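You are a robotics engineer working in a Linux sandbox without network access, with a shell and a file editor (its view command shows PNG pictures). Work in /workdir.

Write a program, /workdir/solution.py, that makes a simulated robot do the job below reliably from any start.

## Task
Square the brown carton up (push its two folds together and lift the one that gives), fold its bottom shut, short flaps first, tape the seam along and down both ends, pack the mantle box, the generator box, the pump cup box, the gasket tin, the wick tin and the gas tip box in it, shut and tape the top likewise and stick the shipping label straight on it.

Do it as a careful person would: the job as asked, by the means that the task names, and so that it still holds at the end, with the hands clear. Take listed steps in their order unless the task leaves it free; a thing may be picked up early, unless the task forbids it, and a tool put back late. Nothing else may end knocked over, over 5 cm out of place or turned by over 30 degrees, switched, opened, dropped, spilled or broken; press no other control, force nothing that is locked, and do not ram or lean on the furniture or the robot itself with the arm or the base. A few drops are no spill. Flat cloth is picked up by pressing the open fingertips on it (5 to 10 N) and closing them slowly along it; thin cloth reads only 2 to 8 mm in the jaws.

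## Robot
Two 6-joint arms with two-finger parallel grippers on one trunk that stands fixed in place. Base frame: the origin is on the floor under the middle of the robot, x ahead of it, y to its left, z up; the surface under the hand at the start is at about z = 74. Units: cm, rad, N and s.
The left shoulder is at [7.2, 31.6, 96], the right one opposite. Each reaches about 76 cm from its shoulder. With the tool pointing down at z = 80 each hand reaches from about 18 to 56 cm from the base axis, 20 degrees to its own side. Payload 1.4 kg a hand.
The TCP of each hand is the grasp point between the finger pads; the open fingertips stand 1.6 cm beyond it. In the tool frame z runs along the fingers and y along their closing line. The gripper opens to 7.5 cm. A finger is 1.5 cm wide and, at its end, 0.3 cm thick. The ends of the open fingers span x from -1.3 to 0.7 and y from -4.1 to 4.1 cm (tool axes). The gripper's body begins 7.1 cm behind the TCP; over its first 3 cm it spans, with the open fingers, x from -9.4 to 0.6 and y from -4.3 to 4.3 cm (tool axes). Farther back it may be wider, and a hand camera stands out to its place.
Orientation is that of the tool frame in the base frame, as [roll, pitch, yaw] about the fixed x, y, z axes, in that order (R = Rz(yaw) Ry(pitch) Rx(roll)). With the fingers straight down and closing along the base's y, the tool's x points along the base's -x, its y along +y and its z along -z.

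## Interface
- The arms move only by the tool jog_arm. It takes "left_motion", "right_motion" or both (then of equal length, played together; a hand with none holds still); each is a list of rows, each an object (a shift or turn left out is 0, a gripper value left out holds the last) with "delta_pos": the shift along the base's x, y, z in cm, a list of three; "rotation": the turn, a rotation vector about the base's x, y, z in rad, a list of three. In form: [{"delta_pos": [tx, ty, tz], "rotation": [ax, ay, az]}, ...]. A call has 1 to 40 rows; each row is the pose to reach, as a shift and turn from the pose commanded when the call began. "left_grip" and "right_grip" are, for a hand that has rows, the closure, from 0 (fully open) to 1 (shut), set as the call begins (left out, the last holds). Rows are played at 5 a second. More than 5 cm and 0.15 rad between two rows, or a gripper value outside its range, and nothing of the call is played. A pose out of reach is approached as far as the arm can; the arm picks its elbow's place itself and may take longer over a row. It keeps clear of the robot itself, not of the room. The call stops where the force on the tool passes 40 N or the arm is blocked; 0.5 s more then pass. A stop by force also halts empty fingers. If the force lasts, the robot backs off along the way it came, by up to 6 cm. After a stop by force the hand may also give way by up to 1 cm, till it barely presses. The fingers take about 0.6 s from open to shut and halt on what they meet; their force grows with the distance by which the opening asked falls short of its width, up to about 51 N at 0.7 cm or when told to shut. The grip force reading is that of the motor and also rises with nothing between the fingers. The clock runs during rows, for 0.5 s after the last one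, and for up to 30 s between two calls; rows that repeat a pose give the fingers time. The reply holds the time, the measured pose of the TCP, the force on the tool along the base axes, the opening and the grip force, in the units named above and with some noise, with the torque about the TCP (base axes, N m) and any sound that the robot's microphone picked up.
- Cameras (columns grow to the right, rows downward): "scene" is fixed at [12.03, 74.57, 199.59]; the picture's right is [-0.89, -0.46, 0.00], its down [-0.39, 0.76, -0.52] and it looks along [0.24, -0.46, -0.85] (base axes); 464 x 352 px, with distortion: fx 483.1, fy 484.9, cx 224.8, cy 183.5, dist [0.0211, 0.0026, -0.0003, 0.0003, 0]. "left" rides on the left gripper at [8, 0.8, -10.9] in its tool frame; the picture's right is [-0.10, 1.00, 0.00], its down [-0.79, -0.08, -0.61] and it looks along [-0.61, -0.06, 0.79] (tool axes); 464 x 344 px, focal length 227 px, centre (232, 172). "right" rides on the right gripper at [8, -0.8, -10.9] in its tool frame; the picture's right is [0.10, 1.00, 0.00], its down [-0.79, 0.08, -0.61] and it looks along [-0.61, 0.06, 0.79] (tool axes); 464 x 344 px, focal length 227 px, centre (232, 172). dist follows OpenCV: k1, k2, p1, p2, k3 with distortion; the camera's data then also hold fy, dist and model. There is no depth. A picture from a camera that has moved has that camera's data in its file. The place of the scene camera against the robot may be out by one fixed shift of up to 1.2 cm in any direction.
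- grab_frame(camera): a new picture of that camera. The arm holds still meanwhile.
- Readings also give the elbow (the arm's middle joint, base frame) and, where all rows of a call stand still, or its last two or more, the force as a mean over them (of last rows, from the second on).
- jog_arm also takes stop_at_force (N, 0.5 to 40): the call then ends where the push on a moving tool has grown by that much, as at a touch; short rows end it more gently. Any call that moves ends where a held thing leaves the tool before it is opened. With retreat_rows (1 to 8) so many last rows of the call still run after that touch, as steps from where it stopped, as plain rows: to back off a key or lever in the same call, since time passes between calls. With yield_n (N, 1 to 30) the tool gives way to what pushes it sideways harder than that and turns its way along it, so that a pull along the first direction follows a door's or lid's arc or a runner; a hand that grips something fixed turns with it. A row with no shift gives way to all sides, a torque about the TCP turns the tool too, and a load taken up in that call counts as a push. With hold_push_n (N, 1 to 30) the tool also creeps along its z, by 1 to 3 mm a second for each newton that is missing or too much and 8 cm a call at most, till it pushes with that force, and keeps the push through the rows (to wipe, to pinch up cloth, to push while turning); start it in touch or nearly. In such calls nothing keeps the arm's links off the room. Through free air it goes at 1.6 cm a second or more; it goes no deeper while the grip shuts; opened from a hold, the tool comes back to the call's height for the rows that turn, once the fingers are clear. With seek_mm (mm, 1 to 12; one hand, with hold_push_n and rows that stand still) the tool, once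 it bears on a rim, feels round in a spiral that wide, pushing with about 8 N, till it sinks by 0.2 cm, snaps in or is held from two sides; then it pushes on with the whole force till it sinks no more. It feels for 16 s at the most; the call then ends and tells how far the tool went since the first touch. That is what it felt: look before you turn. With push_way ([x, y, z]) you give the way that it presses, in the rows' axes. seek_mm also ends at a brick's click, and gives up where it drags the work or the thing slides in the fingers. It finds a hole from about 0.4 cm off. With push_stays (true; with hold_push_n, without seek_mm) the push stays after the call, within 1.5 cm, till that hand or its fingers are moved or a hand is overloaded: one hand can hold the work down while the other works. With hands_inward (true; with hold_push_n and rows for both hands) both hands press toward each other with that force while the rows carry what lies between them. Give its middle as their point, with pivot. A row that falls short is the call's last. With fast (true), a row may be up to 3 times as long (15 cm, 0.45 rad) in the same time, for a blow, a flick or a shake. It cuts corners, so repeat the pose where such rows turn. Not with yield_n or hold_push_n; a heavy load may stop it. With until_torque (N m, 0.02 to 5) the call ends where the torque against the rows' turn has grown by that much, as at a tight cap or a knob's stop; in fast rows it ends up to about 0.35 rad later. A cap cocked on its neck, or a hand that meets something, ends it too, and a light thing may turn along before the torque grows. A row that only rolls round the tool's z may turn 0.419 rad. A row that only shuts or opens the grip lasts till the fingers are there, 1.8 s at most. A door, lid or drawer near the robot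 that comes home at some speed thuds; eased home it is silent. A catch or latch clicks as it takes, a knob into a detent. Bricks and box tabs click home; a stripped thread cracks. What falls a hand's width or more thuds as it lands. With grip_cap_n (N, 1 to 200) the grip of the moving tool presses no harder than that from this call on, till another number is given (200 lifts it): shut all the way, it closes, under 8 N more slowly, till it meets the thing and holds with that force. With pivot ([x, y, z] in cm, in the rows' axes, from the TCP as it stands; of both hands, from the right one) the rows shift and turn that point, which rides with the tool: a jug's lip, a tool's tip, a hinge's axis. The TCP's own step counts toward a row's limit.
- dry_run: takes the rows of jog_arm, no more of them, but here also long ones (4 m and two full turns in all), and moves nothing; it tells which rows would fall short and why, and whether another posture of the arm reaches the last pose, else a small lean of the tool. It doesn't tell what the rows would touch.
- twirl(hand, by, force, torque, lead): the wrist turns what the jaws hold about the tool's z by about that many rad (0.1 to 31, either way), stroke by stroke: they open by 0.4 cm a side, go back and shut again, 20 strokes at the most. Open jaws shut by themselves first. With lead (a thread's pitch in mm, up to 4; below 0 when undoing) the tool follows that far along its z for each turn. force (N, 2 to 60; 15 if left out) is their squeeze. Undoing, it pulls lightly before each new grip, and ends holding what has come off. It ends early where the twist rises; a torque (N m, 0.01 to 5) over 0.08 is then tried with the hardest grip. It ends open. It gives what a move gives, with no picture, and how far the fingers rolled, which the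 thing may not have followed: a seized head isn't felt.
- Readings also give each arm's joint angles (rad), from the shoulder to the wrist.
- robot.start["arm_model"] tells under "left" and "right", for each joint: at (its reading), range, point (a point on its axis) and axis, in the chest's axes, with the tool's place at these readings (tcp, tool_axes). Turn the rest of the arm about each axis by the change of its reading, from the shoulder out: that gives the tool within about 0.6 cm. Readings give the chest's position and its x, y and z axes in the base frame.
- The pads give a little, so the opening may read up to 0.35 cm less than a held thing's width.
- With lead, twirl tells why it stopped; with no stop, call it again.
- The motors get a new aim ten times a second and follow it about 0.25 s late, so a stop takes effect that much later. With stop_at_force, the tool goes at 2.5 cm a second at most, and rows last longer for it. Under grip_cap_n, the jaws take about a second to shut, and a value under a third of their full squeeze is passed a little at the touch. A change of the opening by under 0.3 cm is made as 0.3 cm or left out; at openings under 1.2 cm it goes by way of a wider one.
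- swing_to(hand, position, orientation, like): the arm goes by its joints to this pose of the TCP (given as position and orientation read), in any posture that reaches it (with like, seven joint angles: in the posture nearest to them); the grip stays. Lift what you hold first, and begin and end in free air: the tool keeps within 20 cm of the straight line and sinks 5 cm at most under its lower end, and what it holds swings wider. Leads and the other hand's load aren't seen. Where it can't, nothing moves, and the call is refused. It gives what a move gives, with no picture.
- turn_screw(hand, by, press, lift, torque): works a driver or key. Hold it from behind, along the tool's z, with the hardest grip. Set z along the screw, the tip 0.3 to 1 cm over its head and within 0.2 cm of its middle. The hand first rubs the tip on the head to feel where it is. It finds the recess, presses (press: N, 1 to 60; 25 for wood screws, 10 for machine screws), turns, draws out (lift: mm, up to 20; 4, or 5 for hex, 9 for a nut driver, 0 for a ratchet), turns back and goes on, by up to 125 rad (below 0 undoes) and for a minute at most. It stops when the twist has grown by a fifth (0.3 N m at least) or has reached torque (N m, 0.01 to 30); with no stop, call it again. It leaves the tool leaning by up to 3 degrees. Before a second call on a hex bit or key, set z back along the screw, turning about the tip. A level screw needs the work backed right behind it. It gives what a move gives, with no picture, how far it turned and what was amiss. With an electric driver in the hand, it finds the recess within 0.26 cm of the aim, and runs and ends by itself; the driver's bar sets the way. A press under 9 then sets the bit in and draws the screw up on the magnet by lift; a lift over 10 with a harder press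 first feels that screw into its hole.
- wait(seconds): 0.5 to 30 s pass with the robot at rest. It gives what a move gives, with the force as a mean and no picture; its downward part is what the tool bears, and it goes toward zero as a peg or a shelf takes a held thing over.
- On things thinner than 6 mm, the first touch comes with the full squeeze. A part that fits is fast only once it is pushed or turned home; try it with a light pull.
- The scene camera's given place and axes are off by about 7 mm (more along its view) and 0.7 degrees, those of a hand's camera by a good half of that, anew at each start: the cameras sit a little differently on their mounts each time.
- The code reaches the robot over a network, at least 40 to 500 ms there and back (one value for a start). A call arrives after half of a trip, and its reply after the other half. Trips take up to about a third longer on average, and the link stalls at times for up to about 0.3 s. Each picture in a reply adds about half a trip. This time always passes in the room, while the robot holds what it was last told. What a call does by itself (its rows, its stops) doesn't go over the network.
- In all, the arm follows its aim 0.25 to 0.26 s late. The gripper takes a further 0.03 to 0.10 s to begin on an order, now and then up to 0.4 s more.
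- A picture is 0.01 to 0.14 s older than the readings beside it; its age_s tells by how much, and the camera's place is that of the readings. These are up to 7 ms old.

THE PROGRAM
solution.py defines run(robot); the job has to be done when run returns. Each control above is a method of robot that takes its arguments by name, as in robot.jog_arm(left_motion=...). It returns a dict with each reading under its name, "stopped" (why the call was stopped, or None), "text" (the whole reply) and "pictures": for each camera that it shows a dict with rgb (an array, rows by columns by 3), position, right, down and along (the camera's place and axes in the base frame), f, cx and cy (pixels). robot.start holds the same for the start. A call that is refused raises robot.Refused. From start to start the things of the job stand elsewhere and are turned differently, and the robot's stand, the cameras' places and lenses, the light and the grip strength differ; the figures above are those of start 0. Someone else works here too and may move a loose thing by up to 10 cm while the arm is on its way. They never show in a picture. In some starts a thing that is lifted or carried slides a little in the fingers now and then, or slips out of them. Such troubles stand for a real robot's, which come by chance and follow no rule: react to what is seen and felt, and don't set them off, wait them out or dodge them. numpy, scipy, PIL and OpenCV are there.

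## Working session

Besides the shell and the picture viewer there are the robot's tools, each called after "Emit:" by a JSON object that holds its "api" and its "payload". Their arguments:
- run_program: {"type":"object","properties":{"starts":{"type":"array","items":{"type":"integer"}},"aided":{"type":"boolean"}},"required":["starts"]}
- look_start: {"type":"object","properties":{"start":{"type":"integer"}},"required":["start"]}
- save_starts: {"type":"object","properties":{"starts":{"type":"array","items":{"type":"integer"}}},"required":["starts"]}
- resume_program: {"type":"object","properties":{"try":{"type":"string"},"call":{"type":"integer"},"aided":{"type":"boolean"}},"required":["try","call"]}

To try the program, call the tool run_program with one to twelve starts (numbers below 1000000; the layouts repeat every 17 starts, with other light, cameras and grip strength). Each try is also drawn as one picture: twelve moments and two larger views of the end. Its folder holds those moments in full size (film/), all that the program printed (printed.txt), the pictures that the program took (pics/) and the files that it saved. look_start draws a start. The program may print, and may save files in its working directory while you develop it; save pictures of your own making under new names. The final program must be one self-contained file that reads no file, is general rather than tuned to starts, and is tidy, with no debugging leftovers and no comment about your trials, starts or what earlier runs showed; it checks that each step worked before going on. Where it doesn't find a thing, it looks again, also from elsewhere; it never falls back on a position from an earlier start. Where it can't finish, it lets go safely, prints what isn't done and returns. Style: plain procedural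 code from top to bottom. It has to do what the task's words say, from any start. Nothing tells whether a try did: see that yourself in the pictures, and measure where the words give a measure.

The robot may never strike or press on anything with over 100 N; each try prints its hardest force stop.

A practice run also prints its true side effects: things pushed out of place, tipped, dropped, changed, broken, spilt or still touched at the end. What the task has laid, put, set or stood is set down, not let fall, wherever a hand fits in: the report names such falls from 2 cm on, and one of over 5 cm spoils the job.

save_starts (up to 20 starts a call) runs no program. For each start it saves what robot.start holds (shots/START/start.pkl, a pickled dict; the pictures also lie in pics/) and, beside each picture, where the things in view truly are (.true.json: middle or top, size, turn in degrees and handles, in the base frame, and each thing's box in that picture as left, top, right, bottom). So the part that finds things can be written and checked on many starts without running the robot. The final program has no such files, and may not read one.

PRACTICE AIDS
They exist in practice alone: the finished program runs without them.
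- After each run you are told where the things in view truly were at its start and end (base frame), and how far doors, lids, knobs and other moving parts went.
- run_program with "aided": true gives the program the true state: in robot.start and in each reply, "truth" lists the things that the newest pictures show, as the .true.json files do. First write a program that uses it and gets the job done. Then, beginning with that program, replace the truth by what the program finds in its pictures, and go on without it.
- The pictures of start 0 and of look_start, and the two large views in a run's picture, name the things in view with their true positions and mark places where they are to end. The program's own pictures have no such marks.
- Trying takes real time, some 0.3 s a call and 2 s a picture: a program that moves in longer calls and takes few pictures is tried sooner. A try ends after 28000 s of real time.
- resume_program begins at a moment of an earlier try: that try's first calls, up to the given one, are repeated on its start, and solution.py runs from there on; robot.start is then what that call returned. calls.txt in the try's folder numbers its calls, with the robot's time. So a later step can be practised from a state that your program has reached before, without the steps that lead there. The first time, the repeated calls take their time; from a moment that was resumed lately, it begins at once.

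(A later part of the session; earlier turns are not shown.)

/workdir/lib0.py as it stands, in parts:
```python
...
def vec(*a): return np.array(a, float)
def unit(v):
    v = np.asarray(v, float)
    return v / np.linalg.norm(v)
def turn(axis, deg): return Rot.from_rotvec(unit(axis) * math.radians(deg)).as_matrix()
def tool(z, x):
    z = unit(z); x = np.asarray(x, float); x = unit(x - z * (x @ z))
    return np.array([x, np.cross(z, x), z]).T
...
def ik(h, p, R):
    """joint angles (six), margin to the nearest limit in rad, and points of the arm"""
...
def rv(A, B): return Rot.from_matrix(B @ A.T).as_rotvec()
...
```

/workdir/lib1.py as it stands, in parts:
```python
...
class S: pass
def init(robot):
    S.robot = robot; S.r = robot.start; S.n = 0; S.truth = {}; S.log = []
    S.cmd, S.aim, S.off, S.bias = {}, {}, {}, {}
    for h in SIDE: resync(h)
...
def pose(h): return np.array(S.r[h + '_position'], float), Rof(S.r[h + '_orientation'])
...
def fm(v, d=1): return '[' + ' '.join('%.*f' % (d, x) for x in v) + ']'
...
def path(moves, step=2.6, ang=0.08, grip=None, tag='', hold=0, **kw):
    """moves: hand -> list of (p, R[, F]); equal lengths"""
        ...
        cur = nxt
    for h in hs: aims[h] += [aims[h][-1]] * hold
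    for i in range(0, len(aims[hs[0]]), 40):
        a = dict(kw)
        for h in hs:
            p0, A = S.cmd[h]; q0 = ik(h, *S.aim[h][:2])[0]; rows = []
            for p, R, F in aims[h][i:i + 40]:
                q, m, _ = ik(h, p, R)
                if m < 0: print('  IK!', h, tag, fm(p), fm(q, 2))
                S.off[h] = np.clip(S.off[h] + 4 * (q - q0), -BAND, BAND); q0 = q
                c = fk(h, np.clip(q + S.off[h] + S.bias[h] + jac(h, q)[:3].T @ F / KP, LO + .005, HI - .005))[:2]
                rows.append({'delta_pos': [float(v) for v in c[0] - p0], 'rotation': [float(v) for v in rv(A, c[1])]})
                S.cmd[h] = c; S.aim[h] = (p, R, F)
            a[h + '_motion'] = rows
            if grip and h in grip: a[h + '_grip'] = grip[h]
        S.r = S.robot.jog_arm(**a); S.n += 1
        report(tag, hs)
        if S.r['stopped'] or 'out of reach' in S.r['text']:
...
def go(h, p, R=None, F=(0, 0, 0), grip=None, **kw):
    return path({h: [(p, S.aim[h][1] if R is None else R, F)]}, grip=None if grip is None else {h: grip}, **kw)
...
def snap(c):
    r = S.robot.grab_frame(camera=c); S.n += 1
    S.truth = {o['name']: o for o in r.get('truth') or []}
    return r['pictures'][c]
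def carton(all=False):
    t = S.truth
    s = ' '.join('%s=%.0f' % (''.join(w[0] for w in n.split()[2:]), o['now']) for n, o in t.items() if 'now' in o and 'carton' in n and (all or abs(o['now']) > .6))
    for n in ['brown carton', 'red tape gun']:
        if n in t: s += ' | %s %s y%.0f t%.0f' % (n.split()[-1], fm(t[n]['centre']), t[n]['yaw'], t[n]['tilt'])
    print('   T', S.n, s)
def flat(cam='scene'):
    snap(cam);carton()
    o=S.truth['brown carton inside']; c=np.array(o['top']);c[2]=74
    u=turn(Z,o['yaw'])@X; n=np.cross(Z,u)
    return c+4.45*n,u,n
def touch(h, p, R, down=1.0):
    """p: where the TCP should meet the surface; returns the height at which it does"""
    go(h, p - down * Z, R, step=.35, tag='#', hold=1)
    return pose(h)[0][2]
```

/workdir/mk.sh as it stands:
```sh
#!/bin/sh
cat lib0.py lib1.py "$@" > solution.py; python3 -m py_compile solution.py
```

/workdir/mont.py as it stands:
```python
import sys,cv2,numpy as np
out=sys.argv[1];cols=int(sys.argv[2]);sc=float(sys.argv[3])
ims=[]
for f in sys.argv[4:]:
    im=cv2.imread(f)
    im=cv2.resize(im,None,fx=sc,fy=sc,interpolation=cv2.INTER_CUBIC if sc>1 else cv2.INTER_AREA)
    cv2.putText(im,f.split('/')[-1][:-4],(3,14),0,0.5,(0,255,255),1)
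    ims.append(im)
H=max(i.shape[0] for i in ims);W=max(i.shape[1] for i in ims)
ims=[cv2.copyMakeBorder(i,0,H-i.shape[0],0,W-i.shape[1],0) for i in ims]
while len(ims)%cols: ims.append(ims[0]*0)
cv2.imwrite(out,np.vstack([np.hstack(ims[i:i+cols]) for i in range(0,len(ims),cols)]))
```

Emit:
{"api": "resume_program", "payload": {"try": "runs/014_start1", "call": 1, "aided": true}}

```text
start 1: the program ran to its end; ended at 43 s after 22 calls; force stops 0; side effects: or carton back bottom is still touched; picture: runs/036_start1/film.png
truly, at the start (base frame, cm): brown carton middle [51.4, 10.1, 74.2], turned -88.0 degrees; mantle box middle [43.4, 39.2, 76.7], turned 67.0 degrees; brown carton inside top [46.9, 9.9, 81.8], turned -88.0 degrees; generator box middle [63.7, 32.1, 76.4], turned 68.0 degrees; pump cup box middle [47.1, 49.1, 76.6], turned 72.0 degrees; gasket tin middle [53.0, 35.1, 76.4], turned 67.0 degrees; wick tin middle [56.9, 45.4, 76.8], turned 72.0 degrees; gas tip box middle [67.6, 42.4, 76.5], turned 72.0 degrees; shipping label middle [54.4, -39.9, 82.7], turned -89.0 degrees; brown carton back bottom flap middle [43.0, -5.2, 75.1], turned to 0.0 degrees (shut 90.0, open 0.0); brown carton front bottom flap middle [42.5, 9.8, 74.2], turned to 0.0 degrees (shut 90.0, open 0.0); brown carton left bottom flap middle [42.8, 13.3, 74.8], turned to 0.0 degrees (shut 90.0, open 0.0); brown carton back wall middle [51.9, -4.9, 75.1], turned to 178.0 degrees (shut 90.0, open 0.0); brown carton left wall middle [51.3, 13.6, 74.8], turned to 2.0 degrees (shut 90.0, open 0.0); brown carton back top flap middle [60.7, -4.7, 75.1], turned to 0.0 degrees (shut 90.0, open 0.0); red tape gun middle [53.5, -24.4, 78.1], turned 1.0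 degrees
truly, at the end (base frame, cm): brown carton middle [53.4, 11.6, 77.5], turned -81.0 degrees; mantle box middle [43.4, 39.2, 76.7], turned 67.0 degrees; brown carton inside top [50.9, 10.6, 85.9], turned -81.0 degrees; generator box middle [63.7, 32.1, 76.4], turned 68.0 degrees; pump cup box middle [47.1, 49.1, 76.6], turned 72.0 degrees; gasket tin middle [53.0, 35.1, 76.4], turned 67.0 degrees; wick tin middle [56.9, 45.4, 76.8], turned 72.0 degrees; gas tip box middle [67.6, 42.4, 76.5], turned 72.0 degrees; shipping label middle [54.4, -39.9, 82.7], turned -89.0 degrees; brown carton back bottom flap middle [47.4, -4.7, 79.9], turned to -0.6 degrees (shut 90.0, open 0.0); brown carton right bottom flap middle [48.1, -8.1, 78.6], turned to -0.9 degrees (shut 90.0, open 0.0); brown carton back wall middle [56.0, -3.2, 77.9], turned to 175.9 degrees (shut 90.0, open 0.0); brown carton right wall middle [56.3, -6.7, 76.8], turned to 4.1 degrees (shut 90.0, open 0.0); brown carton front bottom flap middle [44.9, 10.1, 79.4], turned to 0.0 degrees (shut 90.0, open 0.0); brown carton back top flap middle [64.5, -1.8, 76.1], turned to -1.0 degrees (shut 90.0, open 0.0); brown carton left bottom flap middle [44.9, 13.7, 80.5], turned to 0.0 degrees (shut 90.0, open 0.0)
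truly, parts that move: brown carton back bottom flap turns from 90 (shut) to 0 (open) degrees: 0 at the start, -7.3 to 0 on the way, -0.6 at the end; brown carton front bottom flap turns from 90 (shut) to 0 (open) degrees: 0 at the start, 0 to 0 on the way, 0 at the end; brown carton left bottom flap turns from 90 (shut) to 0 (open) degrees: 0 at the start, 0 to 0 on the way, 0 at the end; brown carton back wall turns from 90 (shut) to 0 (open) degrees: 178 at the start, 175.9 to 178 on the way, 175.9 at the end; brown carton left wall turns from 90 (shut) to 0 (open) degrees: 2 at the start, 2 to 4.1 on the way, 4.1 at the end; brown carton back top flap turns from 90 (shut) to 0 (open) degrees: 0 at the start, -1 to 0 on the way, -1 at the end; brown carton front top flap turns from 90 (shut) to 0 (open) degrees: 0 at the start, 0 to 0.1 on the way, 0.1 at the end; brown carton left top flap turns from 90 (shut) to 0 (open) degrees: 0 at the start, 0 to 0 on the way, 0 at the end
   T 1 bw=178 | carton [51.4 10.1 74.2] y-88 t0 | gun [53.5 -24.4 78.1] y1 t0
5  l p[51.7 0.1 75.7] e[-0.4 0.4 -0.5] a[1 1 0] F[-4 3 17] w0.00  
6 a r p[38.1 -4.4 80.2] e[-0.1 -0.2 -0.2] a[-0 1 0] F[-3 -1 5] w7.48  
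9  r p[40.4 -4.2 78.4] e[-0.8 -0.2 0.0] a[-1 0 1] F[-10 -3 5] w7.46  
zr 0.0391460260007932 n0 -11.789054537939471
11  r p[40.5 -4.2 80.0] e[-0.0 -0.1 0.1] a[-0 0 0] F[1 3 -7] w7.49  
   T 12 bw=178 bbf=-7 lw=2 | carton [51.7 10.0 74.2] y-87 t0
13  r p[42.3 -4.3 79.1] e[-0.9 -0.3 -0.3] a[-1 1 1] F[-7 -2 0] w7.50  right hand out of reach, approached as far as the arm can: row 7 (row 7: the arm would meet the other arm; short by 0.7 cm and 0.0 rad)
   T 14 bbf=-7 bw=178 lw=2 | carton [51.7 10.0 74.2] y-86 t0
15  r p[42.3 -4.3 79.1] e[-1.3 -0.3 0.2] a[-1 1 1] F[-6 -2 2] w7.50  right hand out of reach, approached as far as the arm can: row 1 (row 1: the arm would meet the other arm; short by 0.8 cm and 0.017 rad)
   T 16 bbf=-7 bw=178 lw=2 | carton [51.7 10.0 74.2] y-86 t0
17  l p[52.2 -0.2 84.9] e[0.1 0.0 -0.3] a[1 -0 0] F[1 -1 -3] w0.00  
   T 18 bbf=-4 rbf=-1 bw=177 lw=3 | carton [51.5 11.3 74.7] y-82 t3
20  r p[43.8 -3.8 80.9] e[1.5 0.2 1.4] a[2 -3 -1] F[-1 -2 2] w0.27  
   T 21 rbf=-1 bw=176 rw=4 btf=-1 | carton [53.4 11.6 77.5] y-81 t13
```

```bash
cd /workdir; ls runs/036_start1/pics/*.png runs/036_start1/film | tr '\n' ' '; python3 mont.py v/m.png 4 1 $(ls runs/036_start1/pics/*.png | grep -v 000_ | tail -8)
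```

```text
runs/036_start1/pics/002_scene.png runs/036_start1/pics/015_right.png runs/036_start1/pics/017_right.png runs/036_start1/pics/019_right.png runs/036_start1/pics/022_right.png runs/036_start1/pics/024_right.png runs/036_start1/pics/025_left.png runs/036_start1/pics/028_right.png runs/036_start1/pics/029_left.png  runs/036_start1/film: 00_0s.png 01_2s.png 02_2s.png 03_11s.png 04_18s.png 05_25s.png 06_25s.png 07_31s.png 08_37s.png 09_42s.png 10_42s.png 11_43s.png 
```

View /workdir/v/m.png

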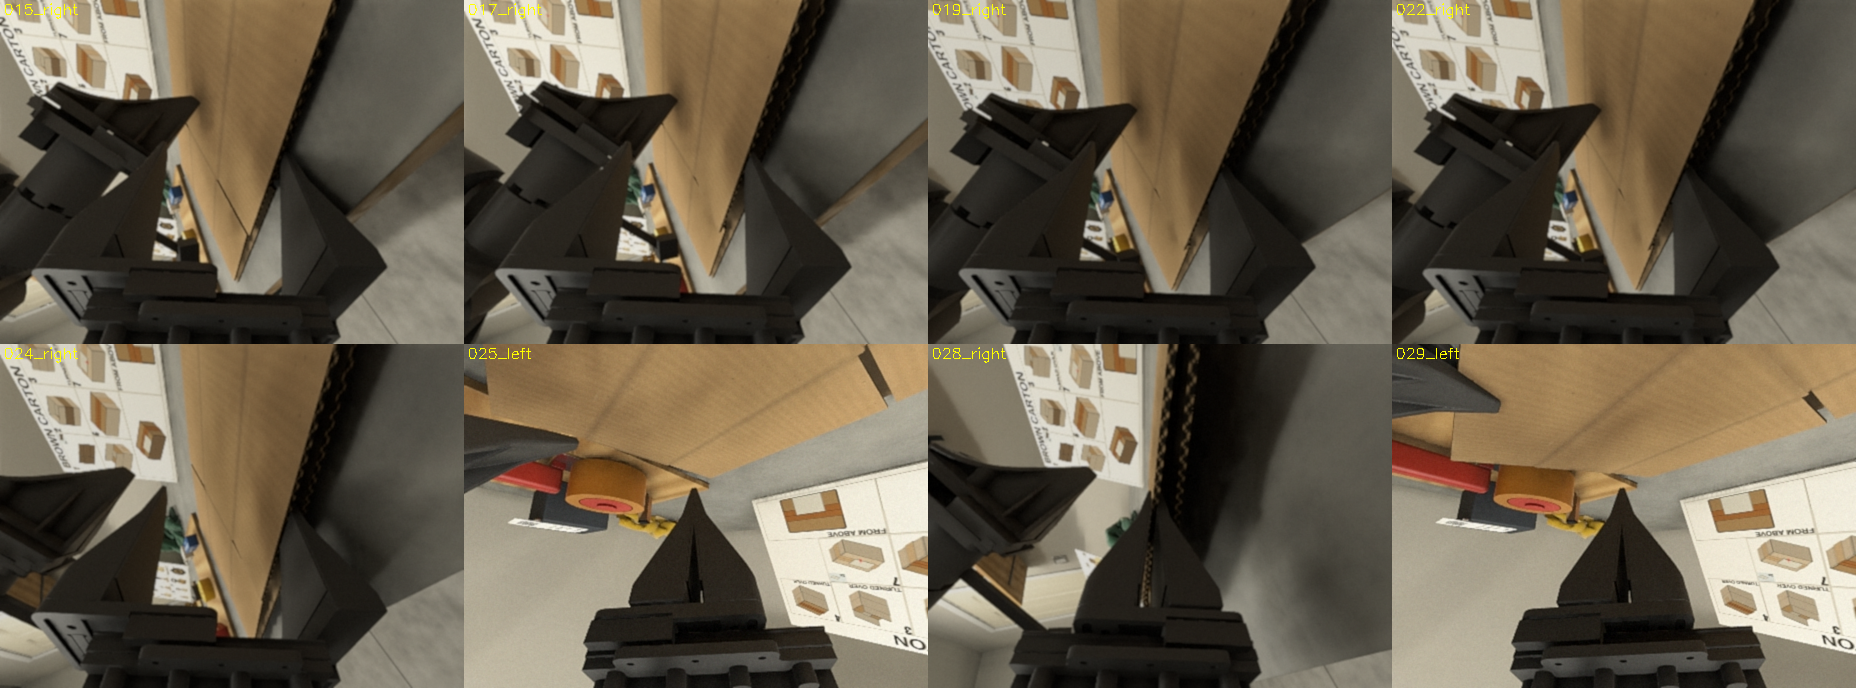

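```bash
cd /workdir
cat > e7.py <<'E'
def run(robot):
    init(robot)
    c,u,n=flat()
    P=tool(-Z+.4*n-.75*u,-n)
    def ap(z): return c+17.5*u+3.5*n+Z*z-1.5*P[:,2]
    def frame(b,ps=22):
        b,ps=np.radians([b,ps])
        d=n*np.cos(b)-Z*np.sin(b)
        return tool(d*np.cos(ps)+u*np.sin(ps),-u)
    R=frame(27)
    def at(nn,z,w=7.5,R=R): return c+18*u+nn*n+Z*z-1.6*R[:,2]+(w/2+.3)*R[:,1]*np.sign(R[2,1])-.5*R[:,0]
    path({'right':[(ap(12),P),(ap(3.5),P)]},tag='#',grip={'right':1},step=1.5)
    go('right',ap(1),step=.4,tag='#');go('right',ap(1),P,-15*Z,step=.4)
    path({'left':[(at(-14,10),R),(at(-14,2),R)]},tag='a',step=1.5,grip={'left':0})
    zr=touch('left',at(-13.8,0),R)-at(0,0)[2]
    go('left',at(-13.8,zr),tag='#')
    go('left',at(-11,zr),step=.4)
    n0=(pose('left')[0]-at(0,0))@n
    print('zr',zr,'n0',n0)
    go('left',at(n0+.1,zr+1.4),R,1*n+2*Z,step=.4)
    snap('left');carton()
    go('left',at(n0+3,zr+.9),R,4*n+2*Z,step=.4)
    snap('left');carton()
    n1=(pose('left')[0]-at(0,0))@n
    go('left',at(n1,zr+.7),R,step=.4)
    go('right',ap(10),P,step=1.5,tag='#')
    snap('left');carton()
    R2=frame(18)
    go('left',at(n1+.8,zr+6,.4,R2),R2,step=1,grip=1,hold=4)
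    snap('left');carton();snap('right')
E
./mk.sh e7.py
```

```text
(no output)
```

Emit:
{"api": "resume_program", "payload": {"try": "runs/014_start1", "call": 1, "aided": true}}

```text
start 1: the program ran to its end; ended at 42 s after 19 calls; force stops 0; side effects: or carton back bottom is still touched; picture: runs/037_start1/film.png
truly, at the start (base frame, cm): brown carton middle [51.4, 10.1, 74.2], turned -88.0 degrees; mantle box middle [43.4, 39.2, 76.7], turned 67.0 degrees; brown carton inside top [46.9, 9.9, 81.8], turned -88.0 degrees; generator box middle [63.7, 32.1, 76.4], turned 68.0 degrees; pump cup box middle [47.1, 49.1, 76.6], turned 72.0 degrees; gasket tin middle [53.0, 35.1, 76.4], turned 67.0 degrees; wick tin middle [56.9, 45.4, 76.8], turned 72.0 degrees; gas tip box middle [67.6, 42.4, 76.5], turned 72.0 degrees; shipping label middle [54.4, -39.9, 82.7], turned -89.0 degrees; brown carton back bottom flap middle [43.0, -5.2, 75.1], turned to 0.0 degrees (shut 90.0, open 0.0); brown carton front bottom flap middle [42.5, 9.8, 74.2], turned to 0.0 degrees (shut 90.0, open 0.0); brown carton left bottom flap middle [42.8, 13.3, 74.8], turned to 0.0 degrees (shut 90.0, open 0.0); brown carton back wall middle [51.9, -4.9, 75.1], turned to 178.0 degrees (shut 90.0, open 0.0); brown carton left wall middle [51.3, 13.6, 74.8], turned to 2.0 degrees (shut 90.0, open 0.0); brown carton back top flap middle [60.7, -4.7, 75.1], turned to 0.0 degrees (shut 90.0, open 0.0); red tape gun middle [53.5, -24.4, 78.1], turned 1.0 degrees
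truly, at the end (base frame, cm): brown carton middle [51.3, 10.4, 77.0], turned -86.0 degrees; mantle box middle [43.4, 39.2, 76.7], turned 67.0 degrees; brown carton inside top [48.8, 10.2, 85.5], turned -86.0 degrees; generator box middle [63.7, 32.1, 76.4], turned 68.0 degrees; pump cup box middle [47.1, 49.1, 76.6], turned 72.0 degrees; gasket tin middle [53.0, 35.1, 76.4], turned 67.0 degrees; wick tin middle [56.9, 45.4, 76.8], turned 72.0 degrees; gas tip box middle [67.6, 42.4, 76.5], turned 72.0 degrees; shipping label middle [54.4, -39.9, 82.7], turned -89.0 degrees; brown carton right bottom flap middle [44.6, -8.7, 79.1], turned to -1.4 degrees (shut 90.0, open 0.0); brown carton back bottom flap middle [44.1, -5.2, 80.1], turned to -3.1 degrees (shut 90.0, open 0.0); brown carton back wall middle [52.7, -4.5, 77.8], turned to 178.0 degrees (shut 90.0, open 0.0); brown carton back top flap middle [61.3, -3.8, 75.8], turned to -0.7 degrees (shut 90.0, open 0.0); red tape gun middle [53.5, -24.4, 78.1], turned 1.0 degrees; brown carton front bottom flap middle [42.7, 9.7, 79.1], turned to 0.0 degrees (shut 90.0, open 0.0); brown carton left bottom flap middle [43.0, 13.3, 79.7], turned to 0.0 degrees (shut 90.0, open 0.0)
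truly, parts that move: brown carton back bottom flap turns from 90 (shut) to 0 (open) degrees: 0 at the start, -8 to 0 on the way, -3.1 at the end; brown carton front bottom flap turns from 90 (shut) to 0 (open) degrees: 0 at the start, 0 to 0 on the way, 0 at the end; brown carton left bottom flap turns from 90 (shut) to 0 (open) degrees: 0 at the start, 0 to 0 on the way, 0 at the end; brown carton back wall turns from 90 (shut) to 0 (open) degrees: 178 at the start, 178 to 178 on the way, 178 at the end; brown carton left wall turns from 90 (shut) to 0 (open) degrees: 2 at the start, 2 to 2 on the way, 2 at the end; brown carton back top flap turns from 90 (shut) to 0 (open) degrees: 0 at the start, -0.7 to 0 on the way, -0.7 at the end; brown carton front top flap turns from 90 (shut) to 0 (open) degrees: 0 at the start, 0 to 0.4 on the way, 0.4 at the end; brown carton right bottom flap turns from 90 (shut) to 0 (open) degrees: 0 at the start, -1.9 to 0 on the way, -1.4 at the end
   T 1 bw=178 | carton [51.4 10.1 74.2] y-88 t0 | gun [53.5 -24.4 78.1] y1 t0
4  r p[54.6 -8.6 75.9] e[-0.5 -0.4 -0.3] a[0 1 -0] F[-0 0 17] w0.00  
5 a l p[36.5 -2.7 89.0] e[-0.1 0.0 -0.2] a[0 0 0] F[-3 7 2] w7.50  
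6 a l p[38.2 -8.2 80.3] e[-0.1 0.1 -0.1] a[1 0 0] F[-1 2 3] w7.50  
9  l p[40.8 -8.3 77.7] e[-0.5 -0.1 0.1] a[0 0 -0] F[-6 5 4] w7.49  
zr -0.6871025986145298 n0 -11.541069881015753
10  l p[40.7 -8.1 78.7] e[-0.2 0.1 -0.4] a[0 0 0] F[0 -2 -6] w7.50  
   T 11 bw=178 bbf=-5 | carton [51.4 10.1 74.6] y-88 t2 | gun [53.5 -24.4 78.1] y1 t0
12  l p[43.3 -8.3 78.1] e[-0.5 -0.2 -0.5] a[0 1 -1] F[-7 2 1] w7.50  
   T 13 bbf=-8 bw=178 | carton [51.2 9.9 74.6] y-86 t2 | gun [53.5 -24.4 78.1] y1 t0
14  l p[42.9 -8.4 78.0] e[-0.4 -0.3 -0.4] a[0 1 -1] F[1 -1 1] w7.50  
   T 16 bbf=-6 rbf=-2 bw=178 | carton [51.2 9.8 74.5] y-86 t2 | gun [53.5 -24.4 78.1] y1 t0
17  l p[42.1 -8.1 80.1] e[-0.2 0.1 -0.2] a[0 0 -0] F[0 -1 3] w0.27  
   T 18 rbf=-1 bbf=-3 bw=178 btf=-1 | carton [51.3 10.4 77.0] y-86 t14 | gun [53.5 -24.4 78.1] y1 t0
```

```bash
cd /workdir; cat >> lib1.py <<'E'
def back(cam='scene'):
    """frame of the back wall: origin at flat-coordinates (0,0) on its inner face, columns u,n,m"""
    snap(cam); carton()
    o=S.truth['brown carton back wall']; n=-unit(o['axis']); d=np.array(o['pivot'])-o['centre']; d-=n*(d@n)
    u=turn(n,-.9)@unit(d); m=np.cross(u,n)
    return np.array(o['pivot'])-26*u, np.array([u,n,m]).T
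E
cat > e8.py <<'E'
def run(robot):
    init(robot)
    o,B=back()
    p,R=pose('left')
    g=B.T@(p-o); Rg=B.T@R
    print('g',fm(g),'z',fm(Rg[:,2],2),'y',fm(Rg[:,1],2))
    def hand(G,B): return G,B@Rg
    n=unit(vec(1,-.35,0)); B1=np.array([Z,n,np.cross(Z,n)]).T
    B1=turn(B1[:,2],-8*np.sign(np.cross(B1[:,2],n)@Z))@B1
    G=vec(48,8,108)
    print(ik('left',*hand(G,B1))[:2], B1[:,1])
    go('right',vec(40,-32,98),tool(vec(.3,0,-1),-X),tag='#')
    Bm=Rot.from_rotvec(rv(B,B1)*.12).as_matrix()@B
    path({'left':[hand(vec(46,-6,92),Bm),hand(G,B1)]},step=1.8)
    o,B=back(); print(fm(o),fm(B[:,0],2),fm(B[:,1],2)); snap('right')
E
./mk.sh e8.py; tail -3 runs/037_start1/calls.txt
```

```text
18 41.5 s jog_arm
19 41.7 s grab_frame
20 42.1 s grab_frame
```

Emit:
{"api": "resume_program", "payload": {"try": "runs/037_start1", "call": 18, "aided": true}}

```text
start 1: the program ran to its end; ended at 52 s after 5 calls; force stops 0; side effects: or carton back bottom is still touched; picture: runs/038_start1/film.png
truly, at the start (base frame, cm): brown carton middle [51.4, 10.1, 74.2], turned -88.0 degrees; mantle box middle [43.4, 39.2, 76.7], turned 67.0 degrees; brown carton inside top [46.9, 9.9, 81.8], turned -88.0 degrees; generator box middle [63.7, 32.1, 76.4], turned 68.0 degrees; pump cup box middle [47.1, 49.1, 76.6], turned 72.0 degrees; gasket tin middle [53.0, 35.1, 76.4], turned 67.0 degrees; wick tin middle [56.9, 45.4, 76.8], turned 72.0 degrees; gas tip box middle [67.6, 42.4, 76.5], turned 72.0 degrees; shipping label middle [54.4, -39.9, 82.7], turned -89.0 degrees; brown carton back bottom flap middle [43.0, -5.2, 75.1], turned to 0.0 degrees (shut 90.0, open 0.0); brown carton front bottom flap middle [42.5, 9.8, 74.2], turned to 0.0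 degrees (shut 90.0, open 0.0); brown carton left bottom flap middle [42.8, 13.3, 74.8], turned to 0.0 degrees (shut 90.0, open 0.0); brown carton back wall middle [51.9, -4.9, 75.1], turned to 178.0 degrees (shut 90.0, open 0.0); brown carton left wall middle [51.3, 13.6, 74.8], turned to 2.0 degrees (shut 90.0, open 0.0); brown carton back top flap middle [60.7, -4.7, 75.1], turned to 0.0 degrees (shut 90.0, open 0.0); red tape gun middle [53.5, -24.4, 78.1], turned 1.0 degrees
truly, at the end (base frame, cm): brown carton middle [54.1, 5.3, 87.5], turned -44.0 degrees; mantle box middle [43.4, 39.2, 76.7], turned 67.0 degrees; brown carton inside top [53.2, 14.0, 88.9], turned -44.0 degrees; generator box middle [63.7, 32.1, 76.4], turned 68.0 degrees; pump cup box middle [47.1, 49.1, 76.6], turned 72.0 degrees; gasket tin middle [53.0, 35.1, 76.4], turned 67.0 degrees; wick tin middle [56.9, 45.4, 76.8], turned 72.0 degrees; gas tip box middle [67.6, 42.4, 76.5], turned 72.0 degrees; shipping label middle [54.4, -39.9, 82.7], turned -89.0 degrees; brown carton right bottom flap middle [49.2, 6.2, 107.3], turned to -1.4 degrees (shut 90.0, open 0.0); brown carton back bottom flap middle [48.6, 7.6, 103.9], turned to -1.0 degrees (shut 90.0, open 0.0); brown carton right wall middle [56.9, 3.0, 105.7], turned to 2.0 degrees (shut 90.0, open 0.0); brown carton back wall middle [56.6, 4.1, 102.3], turned to 178.0 degrees (shut 90.0, open 0.0); brown carton front bottom flap middle [46.1, 8.8, 89.2], turned to 0.0 degrees (shut 90.0, open 0.0); brown carton right top flap middle [64.6, -0.2, 104.1], turned to 1.0 degrees (shut 90.0, open 0.0); brown carton back top flap middle [64.7, 0.7, 100.6], turned to -0.7 degrees (shut 90.0, open 0.0)
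truly, parts that move: brown carton back bottom flap turns from 90 (shut) to 0 (open) degrees: 0 at the start, -8 to 0 on the way, -1 at the end; brown carton front bottom flap turns from 90 (shut) to 0 (open) degrees: 0 at the start, 0 to 0 on the way, 0 at the end; brown carton left bottom flap turns from 90 (shut) to 0 (open) degrees: 0 at the start, 0 to 0 on the way, 0 at the end; brown carton back wall turns from 90 (shut) to 0 (open) degrees: 178 at the start, 178 to 178 on the way, 178 at the end; brown carton left wall turns from 90 (shut) to 0 (open) degrees: 2 at the start, 2 to 2 on the way, 2 at the end; brown carton back top flap turns from 90 (shut) to 0 (open) degrees: 0 at the start, -0.7 to 0 on the way, -0.7 at the end; brown carton front top flap turns from 90 (shut) to 0 (open) degrees: 0 at the start, 0 to 1.5 on the way, 1.5 at the end; brown carton right bottom flap turns from 90 (shut) to 0 (open) degrees: -1.4 at the start, -1.4 to -1.4 on the way, -1.4 at the end
   T 1 bbf=-3 bw=178 btf=-1 ftf=2 | carton [51.3 10.4 77.0] y-86 t14 | gun [53.5 -24.4 78.1] y1 t0
g [17.7 -11.0 -0.2] z [0.42 0.90 -0.08] y [0.02 0.08 1.00]
(array([ 0.52,  0.1 ,  2.45, -1.28,  1.67, -0.03]), np.float64(0.25917018388421975)) [ 0.93 -0.33 -0.14]
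3  l p[47.9 8.2 105.9] e[-0.1 0.2 -2.1] a[2 3 0] F[-0 -3 0] w0.27  
   T 4 rbf=-1 bbf=-1 rw=2 bw=178 btf=-1 lw=2
[54.3 6.1 87.6] [0.15 -0.14 0.98] [0.90 -0.39 -0.19]
```

```bash
cd /workdir; python3 mont.py v/m.png 3 1 $(ls runs/038_start1/film/*.png | tail -1) $(ls runs/038_start1/pics/*.png | tail -2); tail -4 runs/038_start1/calls.txt
```

```text
20 45.0 s jog_arm
21 50.8 s jog_arm
22 51.0 s grab_frame
23 51.3 s grab_frame
```

View /workdir/v/m.png

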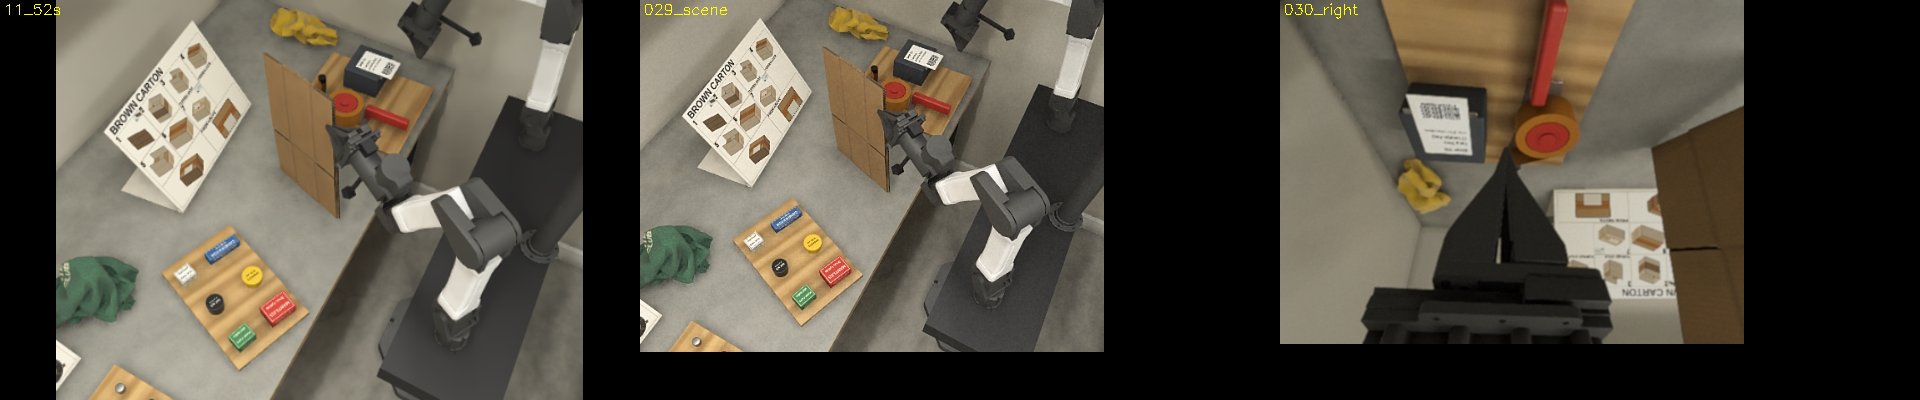

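```bash
cd /workdir; cat > e8.py <<'E'
def run(robot):
    init(robot)
    o,B=back()
    p,R=pose('left')
    g=B.T@(p-o); Rg=B.T@R
    n=unit(B[:,1]*[1,1,0]); m=np.cross(Z,n)
    fold=p.copy(); fold[2]=74.3
    fold=fold-4*n
    def at(t,F):
        t=math.radians(t); a,b=g[0]-4+15*math.cos(t),15*math.sin(t); al=math.atan2(b,a)
        u=Z*math.cos(al)-m*math.sin(al)
        return fold+math.hypot(a,b)*Z, np.array([u,n,np.cross(u,n)]).T@Rg, -F*Z
    q=at(2,0)
    go('left',q[0]+1.5*Z,q[1],step=.8);go('left',*q,step=.4);back()
    for t,F in [(2,12),(15,18),(25,18),(40,15),(60,12),(90,10),(110,10)]:
        go('left',*at(t,F),step=.6,ang=.04,tag=str(t)); o,B=back()
        print('     g',fm(B.T@(pose('left')[0]-o)))
        if S.truth['brown carton back wall']['now']>173 and t>=25: return
    for t,F in [(90,0),(70,0),(50,0)]:
        go('left',*at(t,F),step=.6,ang=.04,tag=str(t)); o,B=back()
E
./mk.sh e8.py
```

```text
(no output)
```

Emit:
{"api": "resume_program", "payload": {"try": "runs/038_start1", "call": 21, "aided": true}}

```text
start 1: the program ran to its end; ended at 81 s after 24 calls; force stops 6, the hardest at 40 N; side effects: or carton back bottom is still touched; picture: runs/039_start1/film.png
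truly, at the start (base frame, cm): brown carton middle [51.4, 10.1, 74.2], turned -88.0 degrees; mantle box middle [43.4, 39.2, 76.7], turned 67.0 degrees; brown carton inside top [46.9, 9.9, 81.8], turned -88.0 degrees; generator box middle [63.7, 32.1, 76.4], turned 68.0 degrees; pump cup box middle [47.1, 49.1, 76.6], turned 72.0 degrees; gasket tin middle [53.0, 35.1, 76.4], turned 67.0 degrees; wick tin middle [56.9, 45.4, 76.8], turned 72.0 degrees; gas tip box middle [67.6, 42.4, 76.5], turned 72.0 degrees; shipping label middle [54.4, -39.9, 82.7], turned -89.0 degrees; brown carton back bottom flap middle [43.0, -5.2, 75.1], turned to 0.0 degrees (shut 90.0, open 0.0); brown carton front bottom flap middle [42.5, 9.8, 74.2], turned to 0.0 degrees (shut 90.0, open 0.0); brown carton left bottom flap middle [42.8, 13.3, 74.8], turned to 0.0 degrees (shut 90.0, open 0.0); brown carton back wall middle [51.9, -4.9, 75.1], turned to 178.0 degrees (shut 90.0, open 0.0); brown carton left wall middle [51.3, 13.6, 74.8], turned to 2.0 degrees (shut 90.0, open 0.0); brown carton back top flap middle [60.7, -4.7, 75.1], turned to 0.0 degrees (shut 90.0, open 0.0); red tape gun middle [53.5, -24.4, 78.1], turned 1.0 degrees
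truly, at the end (base frame, cm): brown carton middle [48.5, -7.8, 83.9], turned -109.0 degrees; mantle box middle [43.4, 39.2, 76.7], turned 67.0 degrees; brown carton inside top [46.6, 0.0, 87.7], turned -109.0 degrees; generator box middle [63.7, 32.1, 76.4], turned 68.0 degrees; pump cup box middle [47.1, 49.1, 76.6], turned 72.0 degrees; gasket tin middle [53.0, 35.1, 76.4], turned 67.0 degrees; wick tin middle [56.9, 45.4, 76.8], turned 72.0 degrees; gas tip box middle [67.6, 42.4, 76.5], turned 72.0 degrees; shipping label middle [54.4, -39.9, 82.7], turned -89.0 degrees; brown carton back bottom flap middle [45.8, 10.5, 84.7], turned to -16.0 degrees (shut 90.0, open 0.0); brown carton back wall middle [53.7, 6.6, 84.1], turned to 61.1 degrees (shut 90.0, open 0.0); brown carton left bottom flap middle [44.8, 7.3, 74.3], turned to 1.3 degrees (shut 90.0, open 0.0); brown carton right bottom flap middle [41.3, -2.7, 94.0], turned to -1.2 degrees (shut 90.0, open 0.0); brown carton front bottom flap middle [40.1, -4.8, 84.0], turned to -0.0 degrees (shut 90.0, open 0.0); brown carton right wall middle [49.3, -5.6, 93.8], turned to 118.9 degrees (shut 90.0, open 0.0); brown carton back top flap middle [62.0, 3.7, 84.1], turned to -1.2 degrees (shut 90.0, open 0.0)
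truly, parts that move: brown carton back bottom flap turns from 90 (shut) to 0 (open) degrees: 0 at the start, -25.5 to 2.1 on the way, -16 at the end; brown carton front bottom flap turns from 90 (shut) to 0 (open) degrees: 0 at the start, 0 to 0 on the way, -0 at the end; brown carton left bottom flap turns from 90 (shut) to 0 (open) degrees: 0 at the start, 0 to 2 on the way, 1.3 at the end; brown carton back wall turns from 90 (shut) to 0 (open) degrees: 178 at the start, 45 to 178 on the way, 61.1 at the end; brown carton left wall turns from 90 (shut) to 0 (open) degrees: 2 at the start, 2 to 135.1 on the way, 118.9 at the end; brown carton back top flap turns from 90 (shut) to 0 (open) degrees: 0 at the start, -1.2 to 0 on the way, -1.2 at the end; brown carton right bottom flap turns from 90 (shut) to 0 (open) degrees: -1.4 at the start, -1.5 to -1.2 on the way, -1.2 at the end; brown carton right wall turns from 90 (shut) to 0 (open) degrees: 2 at the start, 2 to 135 on the way, 118.9 at the end
1.00]
17 110 l p[45.0 8.6 84.2] e[0.8 -1.2 -6.1] a[4 28 2] F[5 -1 1] w0.28 stopped in row 8 (left hand): the force on the tool passed its limit at 40 N (the readings are from after the  
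   T 18 bbf=-13 lbf=1 bw=45 rbf=-1 lw=135 rw=135 | carton [46.5 -9.7 81.6] y-123 t42
     g [16.5 -11.1 0.9]
  IK! left 90 [44.9 8.8 85.3] [0.47 0.66 2.62 -1.57 1.30 -0.83]
  IK! left 90 [44.9 8.8 85.9] [0.47 0.67 2.63 -1.61 1.30 -0.83]
  IK! left 90 [44.8 8.9 86.4] [0.47 0.67 2.64 -1.65 1.30 -0.83]
  IK! left 90 [44.8 9.0 87.0] [0.47 0.68 2.65 -1.70 1.30 -0.82]
  IK! left 90 [44.7 9.0 87.6] [0.47 0.68 2.65 -1.74 1.30 -0.82]
  IK! left 90 [44.7 9.1 88.2] [0.46 0.69 2.66 -1.78 1.30 -0.82]
  IK! left 90 [44.6 9.2 88.7] [0.46 0.70 2.66 -1.82 1.30 -0.82]
  IK! left 90 [44.6 9.3 89.3] [0.46 0.70 2.67 -1.86 1.30 -0.81]
  IK! left 90 [44.5 9.3 89.9] [0.46 0.71 2.67 -1.90 1.30 -0.81]
  IK! left 90 [44.5 9.4 90.5] [0.46 0.72 2.67 -1.94 1.30 -0.81]
  IK! left 90 [44.4 9.5 91.0] [0.46 0.73 2.67 -1.98 1.30 -0.81]
  IK! left 90 [44.4 9.6 91.6] [0.46 0.73 2.67 -2.01 1.30 -0.80]
  IK! left 90 [44.3 9.6 92.2] [0.46 0.74 2.67 -2.05 1.30 -0.80]
  IK! left 90 [44.3 9.7 92.8] [0.46 0.75 2.67 -2.08 1.30 -0.80]
  IK! left 90 [44.2 9.8 93.3] [0.45 0.76 2.67 -2.12 1.30 -0.80]
  IK! left 90 [44.2 9.8 93.9] [0.45 0.76 2.67 -2.15 1.30 -0.79]
19 90 l p[44.9 9.3 83.2] e[0.7 -0.5 -10.7] a[14 26 -1] F[8 -4 34] w0.32  
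   T 20 bbf=-12 lbf=2 bw=45 rbf=-1 lw=135 rw=135 | carton [46.7 -9.4 82.0] y-122 t45
  IK! left 70 [44.2 9.8 94.4] [0.46 0.74 2.67 -2.14 1.32 -0.76]
  IK! left 70 [44.2 9.8 94.9] [0.46 0.72 2.67 -2.14 1.33 -0.73]
  IK! left 70 [44.2 9.8 95.4] [0.46 0.70 2.68 -2.13 1.34 -0.70]
  IK! left 70 [44.2 9.8 95.9] [0.46 0.68 2.68 -2.12 1.35 -0.66]
  IK! left 70 [44.2 9.8 96.5] [0.47 0.65 2.68 -2.10 1.37 -0.63]
  IK! left 70 [44.2 9.8 97.0] [0.47 0.63 2.69 -2.09 1.38 -0.60]
21 70 l p[43.8 10.1 84.3] e[-0.4 0.2 -12.6] a[19 25 -1] F[8 -2 10] w0.29  
   T 22 bbf=-14 lbf=1 bw=48 rbf=-1 lw=132 rw=132 | carton [46.7 -8.4 82.4] y-118 t48
  IK! left 50 [44.2 9.8 97.4] [0.47 0.61 2.69 -2.08 1.40 -0.57]
  IK! left 50 [44.2 9.8 97.9] [0.48 0.59 2.69 -2.07 1.42 -0.53]
  IK! left 50 [44.2 9.8 98.4] [0.48 0.57 2.69 -2.06 1.43 -0.50]
  IK! left 50 [44.2 9.8 98.9] [0.48 0.54 2.69 -2.05 1.45 -0.46]
  IK! left 50 [44.2 9.8 99.3] [0.49 0.52 2.69 -2.03 1.47 -0.43]
23 50 l p[43.5 10.8 86.2] e[-0.6 0.9 -13.1] a[16 27 0] F[3 0 3] w0.27  
   T 24 bbf=-16 bw=61 lbf=1 rbf=-1 lw=119 rw=119 | carton [48.5 -7.8 83.9] y-109 t61
```

```bash
cd /workdir; grep -v IK runs/039_start1/printed.txt | cut -c1-260 | head -32
```

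```text
   T 1 rbf=-1 bbf=-1 rw=2 bw=178 btf=-1 lw=2
2  l p[45.8 9.2 104.0] e[1.6 -0.6 0.6] a[4 7 -0] F[1 0 3] w0.27  left hand out of reach, approached as far as the arm can: row 4 (row 4: joint 4 at its end (1 is at the shoulder); short by 2.2 cm and 0.035 rad)
3  l p[46.0 8.6 101.3] e[1.8 -1.2 -0.6] a[6 9 -0] F[3 -2 1] w0.27 stopped in row 7 (left hand): the force on the tool passed its limit at 40 N (the readings are from after the  
   T 4 rbf=-2 rw=2 bw=178 rtf=1 btf=-1
5 2 l p[46.0 8.6 101.3] e[1.8 -1.2 -0.6] a[6 9 -0] F[2 -1 2] w0.27 stopped in row 5 (left hand): the force on the tool passed its limit at 40 N (the readings are from after the  
   T 6 rbf=-2 rw=2 bw=178 rtf=1 btf=-1
     g [16.3 -10.5 0.6]
7 15 l p[46.1 8.6 101.2] e[1.9 -1.3 -0.4] a[3 10 1] F[2 -2 2] w0.27 stopped in row 6 (left hand): the force on the tool passed its limit at 40 N (the readings are from after the  
   T 8 rbf=-2 bbf=1 rw=8 bw=172 rtf=1 btf=-1
     g [16.2 -10.6 0.3]
9 25 l p[46.5 8.9 100.8] e[2.3 -1.0 -0.5] a[5 10 2] F[4 -0 1] w0.27 stopped in row 6 (left hand): the force on the tool passed its limit at 40 N (the readings are from after the  
   T 10 bbf=2 rbf=-2 bw=159 rw=21 rtf=1 btf=-1
     g [16.3 -10.7 -0.1]
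11 40 l p[43.1 10.2 86.5] e[-1.1 0.4 -13.8] a[18 27 -0] F[1 -1 29] w0.29  
   T 12 bbf=-26 bw=63 rbf=-1 lw=117 rw=117 | carton [51.4 -7.9 84.0] y-97 t63
     g [16.3 -10.6 2.6]
13 60 l p[43.4 9.5 84.9] e[-0.8 -0.3 -13.4] a[18 26 -1] F[3 -6 31] w0.29  
   T 14 bbf=-21 bw=52 rbf=-1 lw=128 rw=128 | carton [48.9 -9.1 83.0] y-108 t53
     g [15.9 -11.0 1.8]
15 90 l p[44.6 8.6 84.3] e[0.4 -1.2 -9.6] a[12 26 -1] F[2 -1 1] w0.28 stopped in row 7 (left hand): the force on the tool passed its limit at 40 N (the readings are from after the  
   T 16 bbf=-16 bw=45 rbf=-1 lw=135 rw=135 | carton [47.6 -9.7 81.9] y-117 t44
     g [16.6 -10.9 1.4]
17 110 l p[45.0 8.6 84.2] e[0.8 -1.2 -6.1] a[4 28 2] F[5 -1 1] w0.28 stopped in row 8 (left hand): the force on the tool passed its limit at 40 N (the readings are from after the  
   T 18 bbf=-13 lbf=1 bw=45 rbf=-1 lw=135 rw=135 | carton [46.5 -9.7 81.6] y-123 t42
     g [16.5 -11.1 0.9]
19 90 l p[44.9 9.3 83.2] e[0.7 -0.5 -10.7] a[14 26 -1] F[8 -4 34] w0.32  
   T 20 bbf=-12 lbf=2 bw=45 rbf=-1 lw=135 rw=135 | carton [46.7 -9.4 82.0] y-122 t45
21 70 l p[43.8 10.1 84.3] e[-0.4 0.2 -12.6] a[19 25 -1] F[8 -2 10] w0.29  
   T 22 bbf=-14 lbf=1 bw=48 rbf=-1 lw=132 rw=132 | carton [46.7 -8.4 82.4] y-118 t48
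23 50 l p[43.5 10.8 86.2] e[-0.6 0.9 -13.1] a[16 27 0] F[3 0 3] w0.27  
   T 24 bbf=-16 bw=61 lbf=1 rbf=-1 lw=119 rw=119 | carton [48.5 -7.8 83.9] y-109 t61
```

View /workdir/runs/039_start1/film.png

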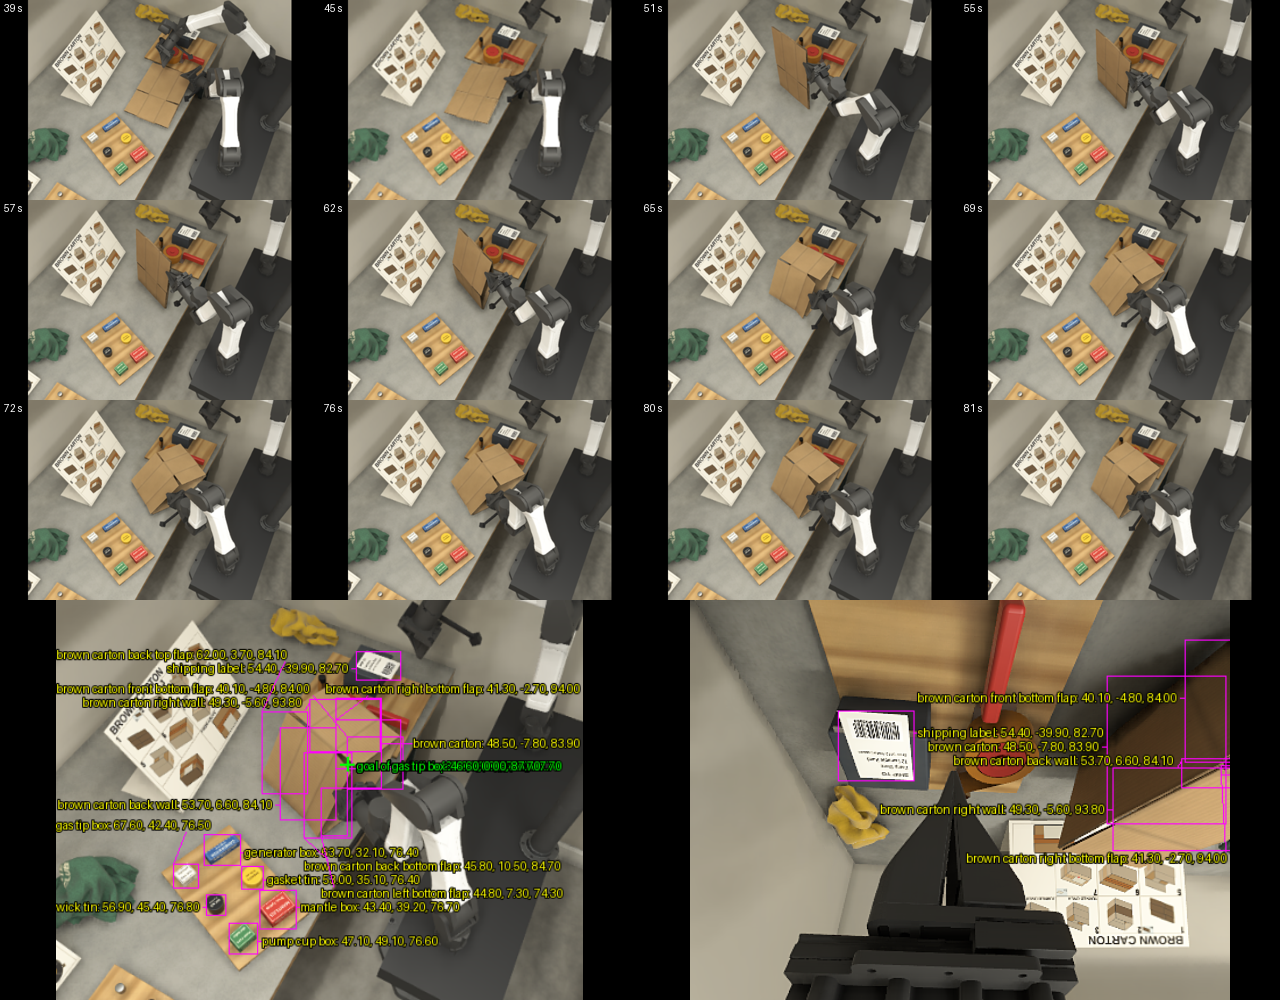

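```bash
cd /workdir
python3 - <<'E'
s=open('lib1.py').read()
s=s.replace("""                if m < 0: print('  IK!', h, tag, fm(p), fm(q, 2))
""","""                if m < -.03: raise RuntimeError('IK %s %s %s %s' % (h, tag, fm(p), fm(q, 2)))
""")
open('lib1.py','w').write(s)
E
cat > e8.py <<'E'
def run(robot):
    init(robot)
    p,R=pose('left')
    go('left',p,R,grip=.6,hold=4); snap('scene');carton()
    go('left',p-4*R[:,2],R,step=1); snap('scene');carton()
    for t in (5,20):
        robot.wait(seconds=t); snap('scene');carton()
E
./mk.sh e8.py; tail -3 runs/039_start1/calls.txt
```

```text
43 78.3 s grab_frame
44 80.2 s jog_arm
45 80.4 s grab_frame
```

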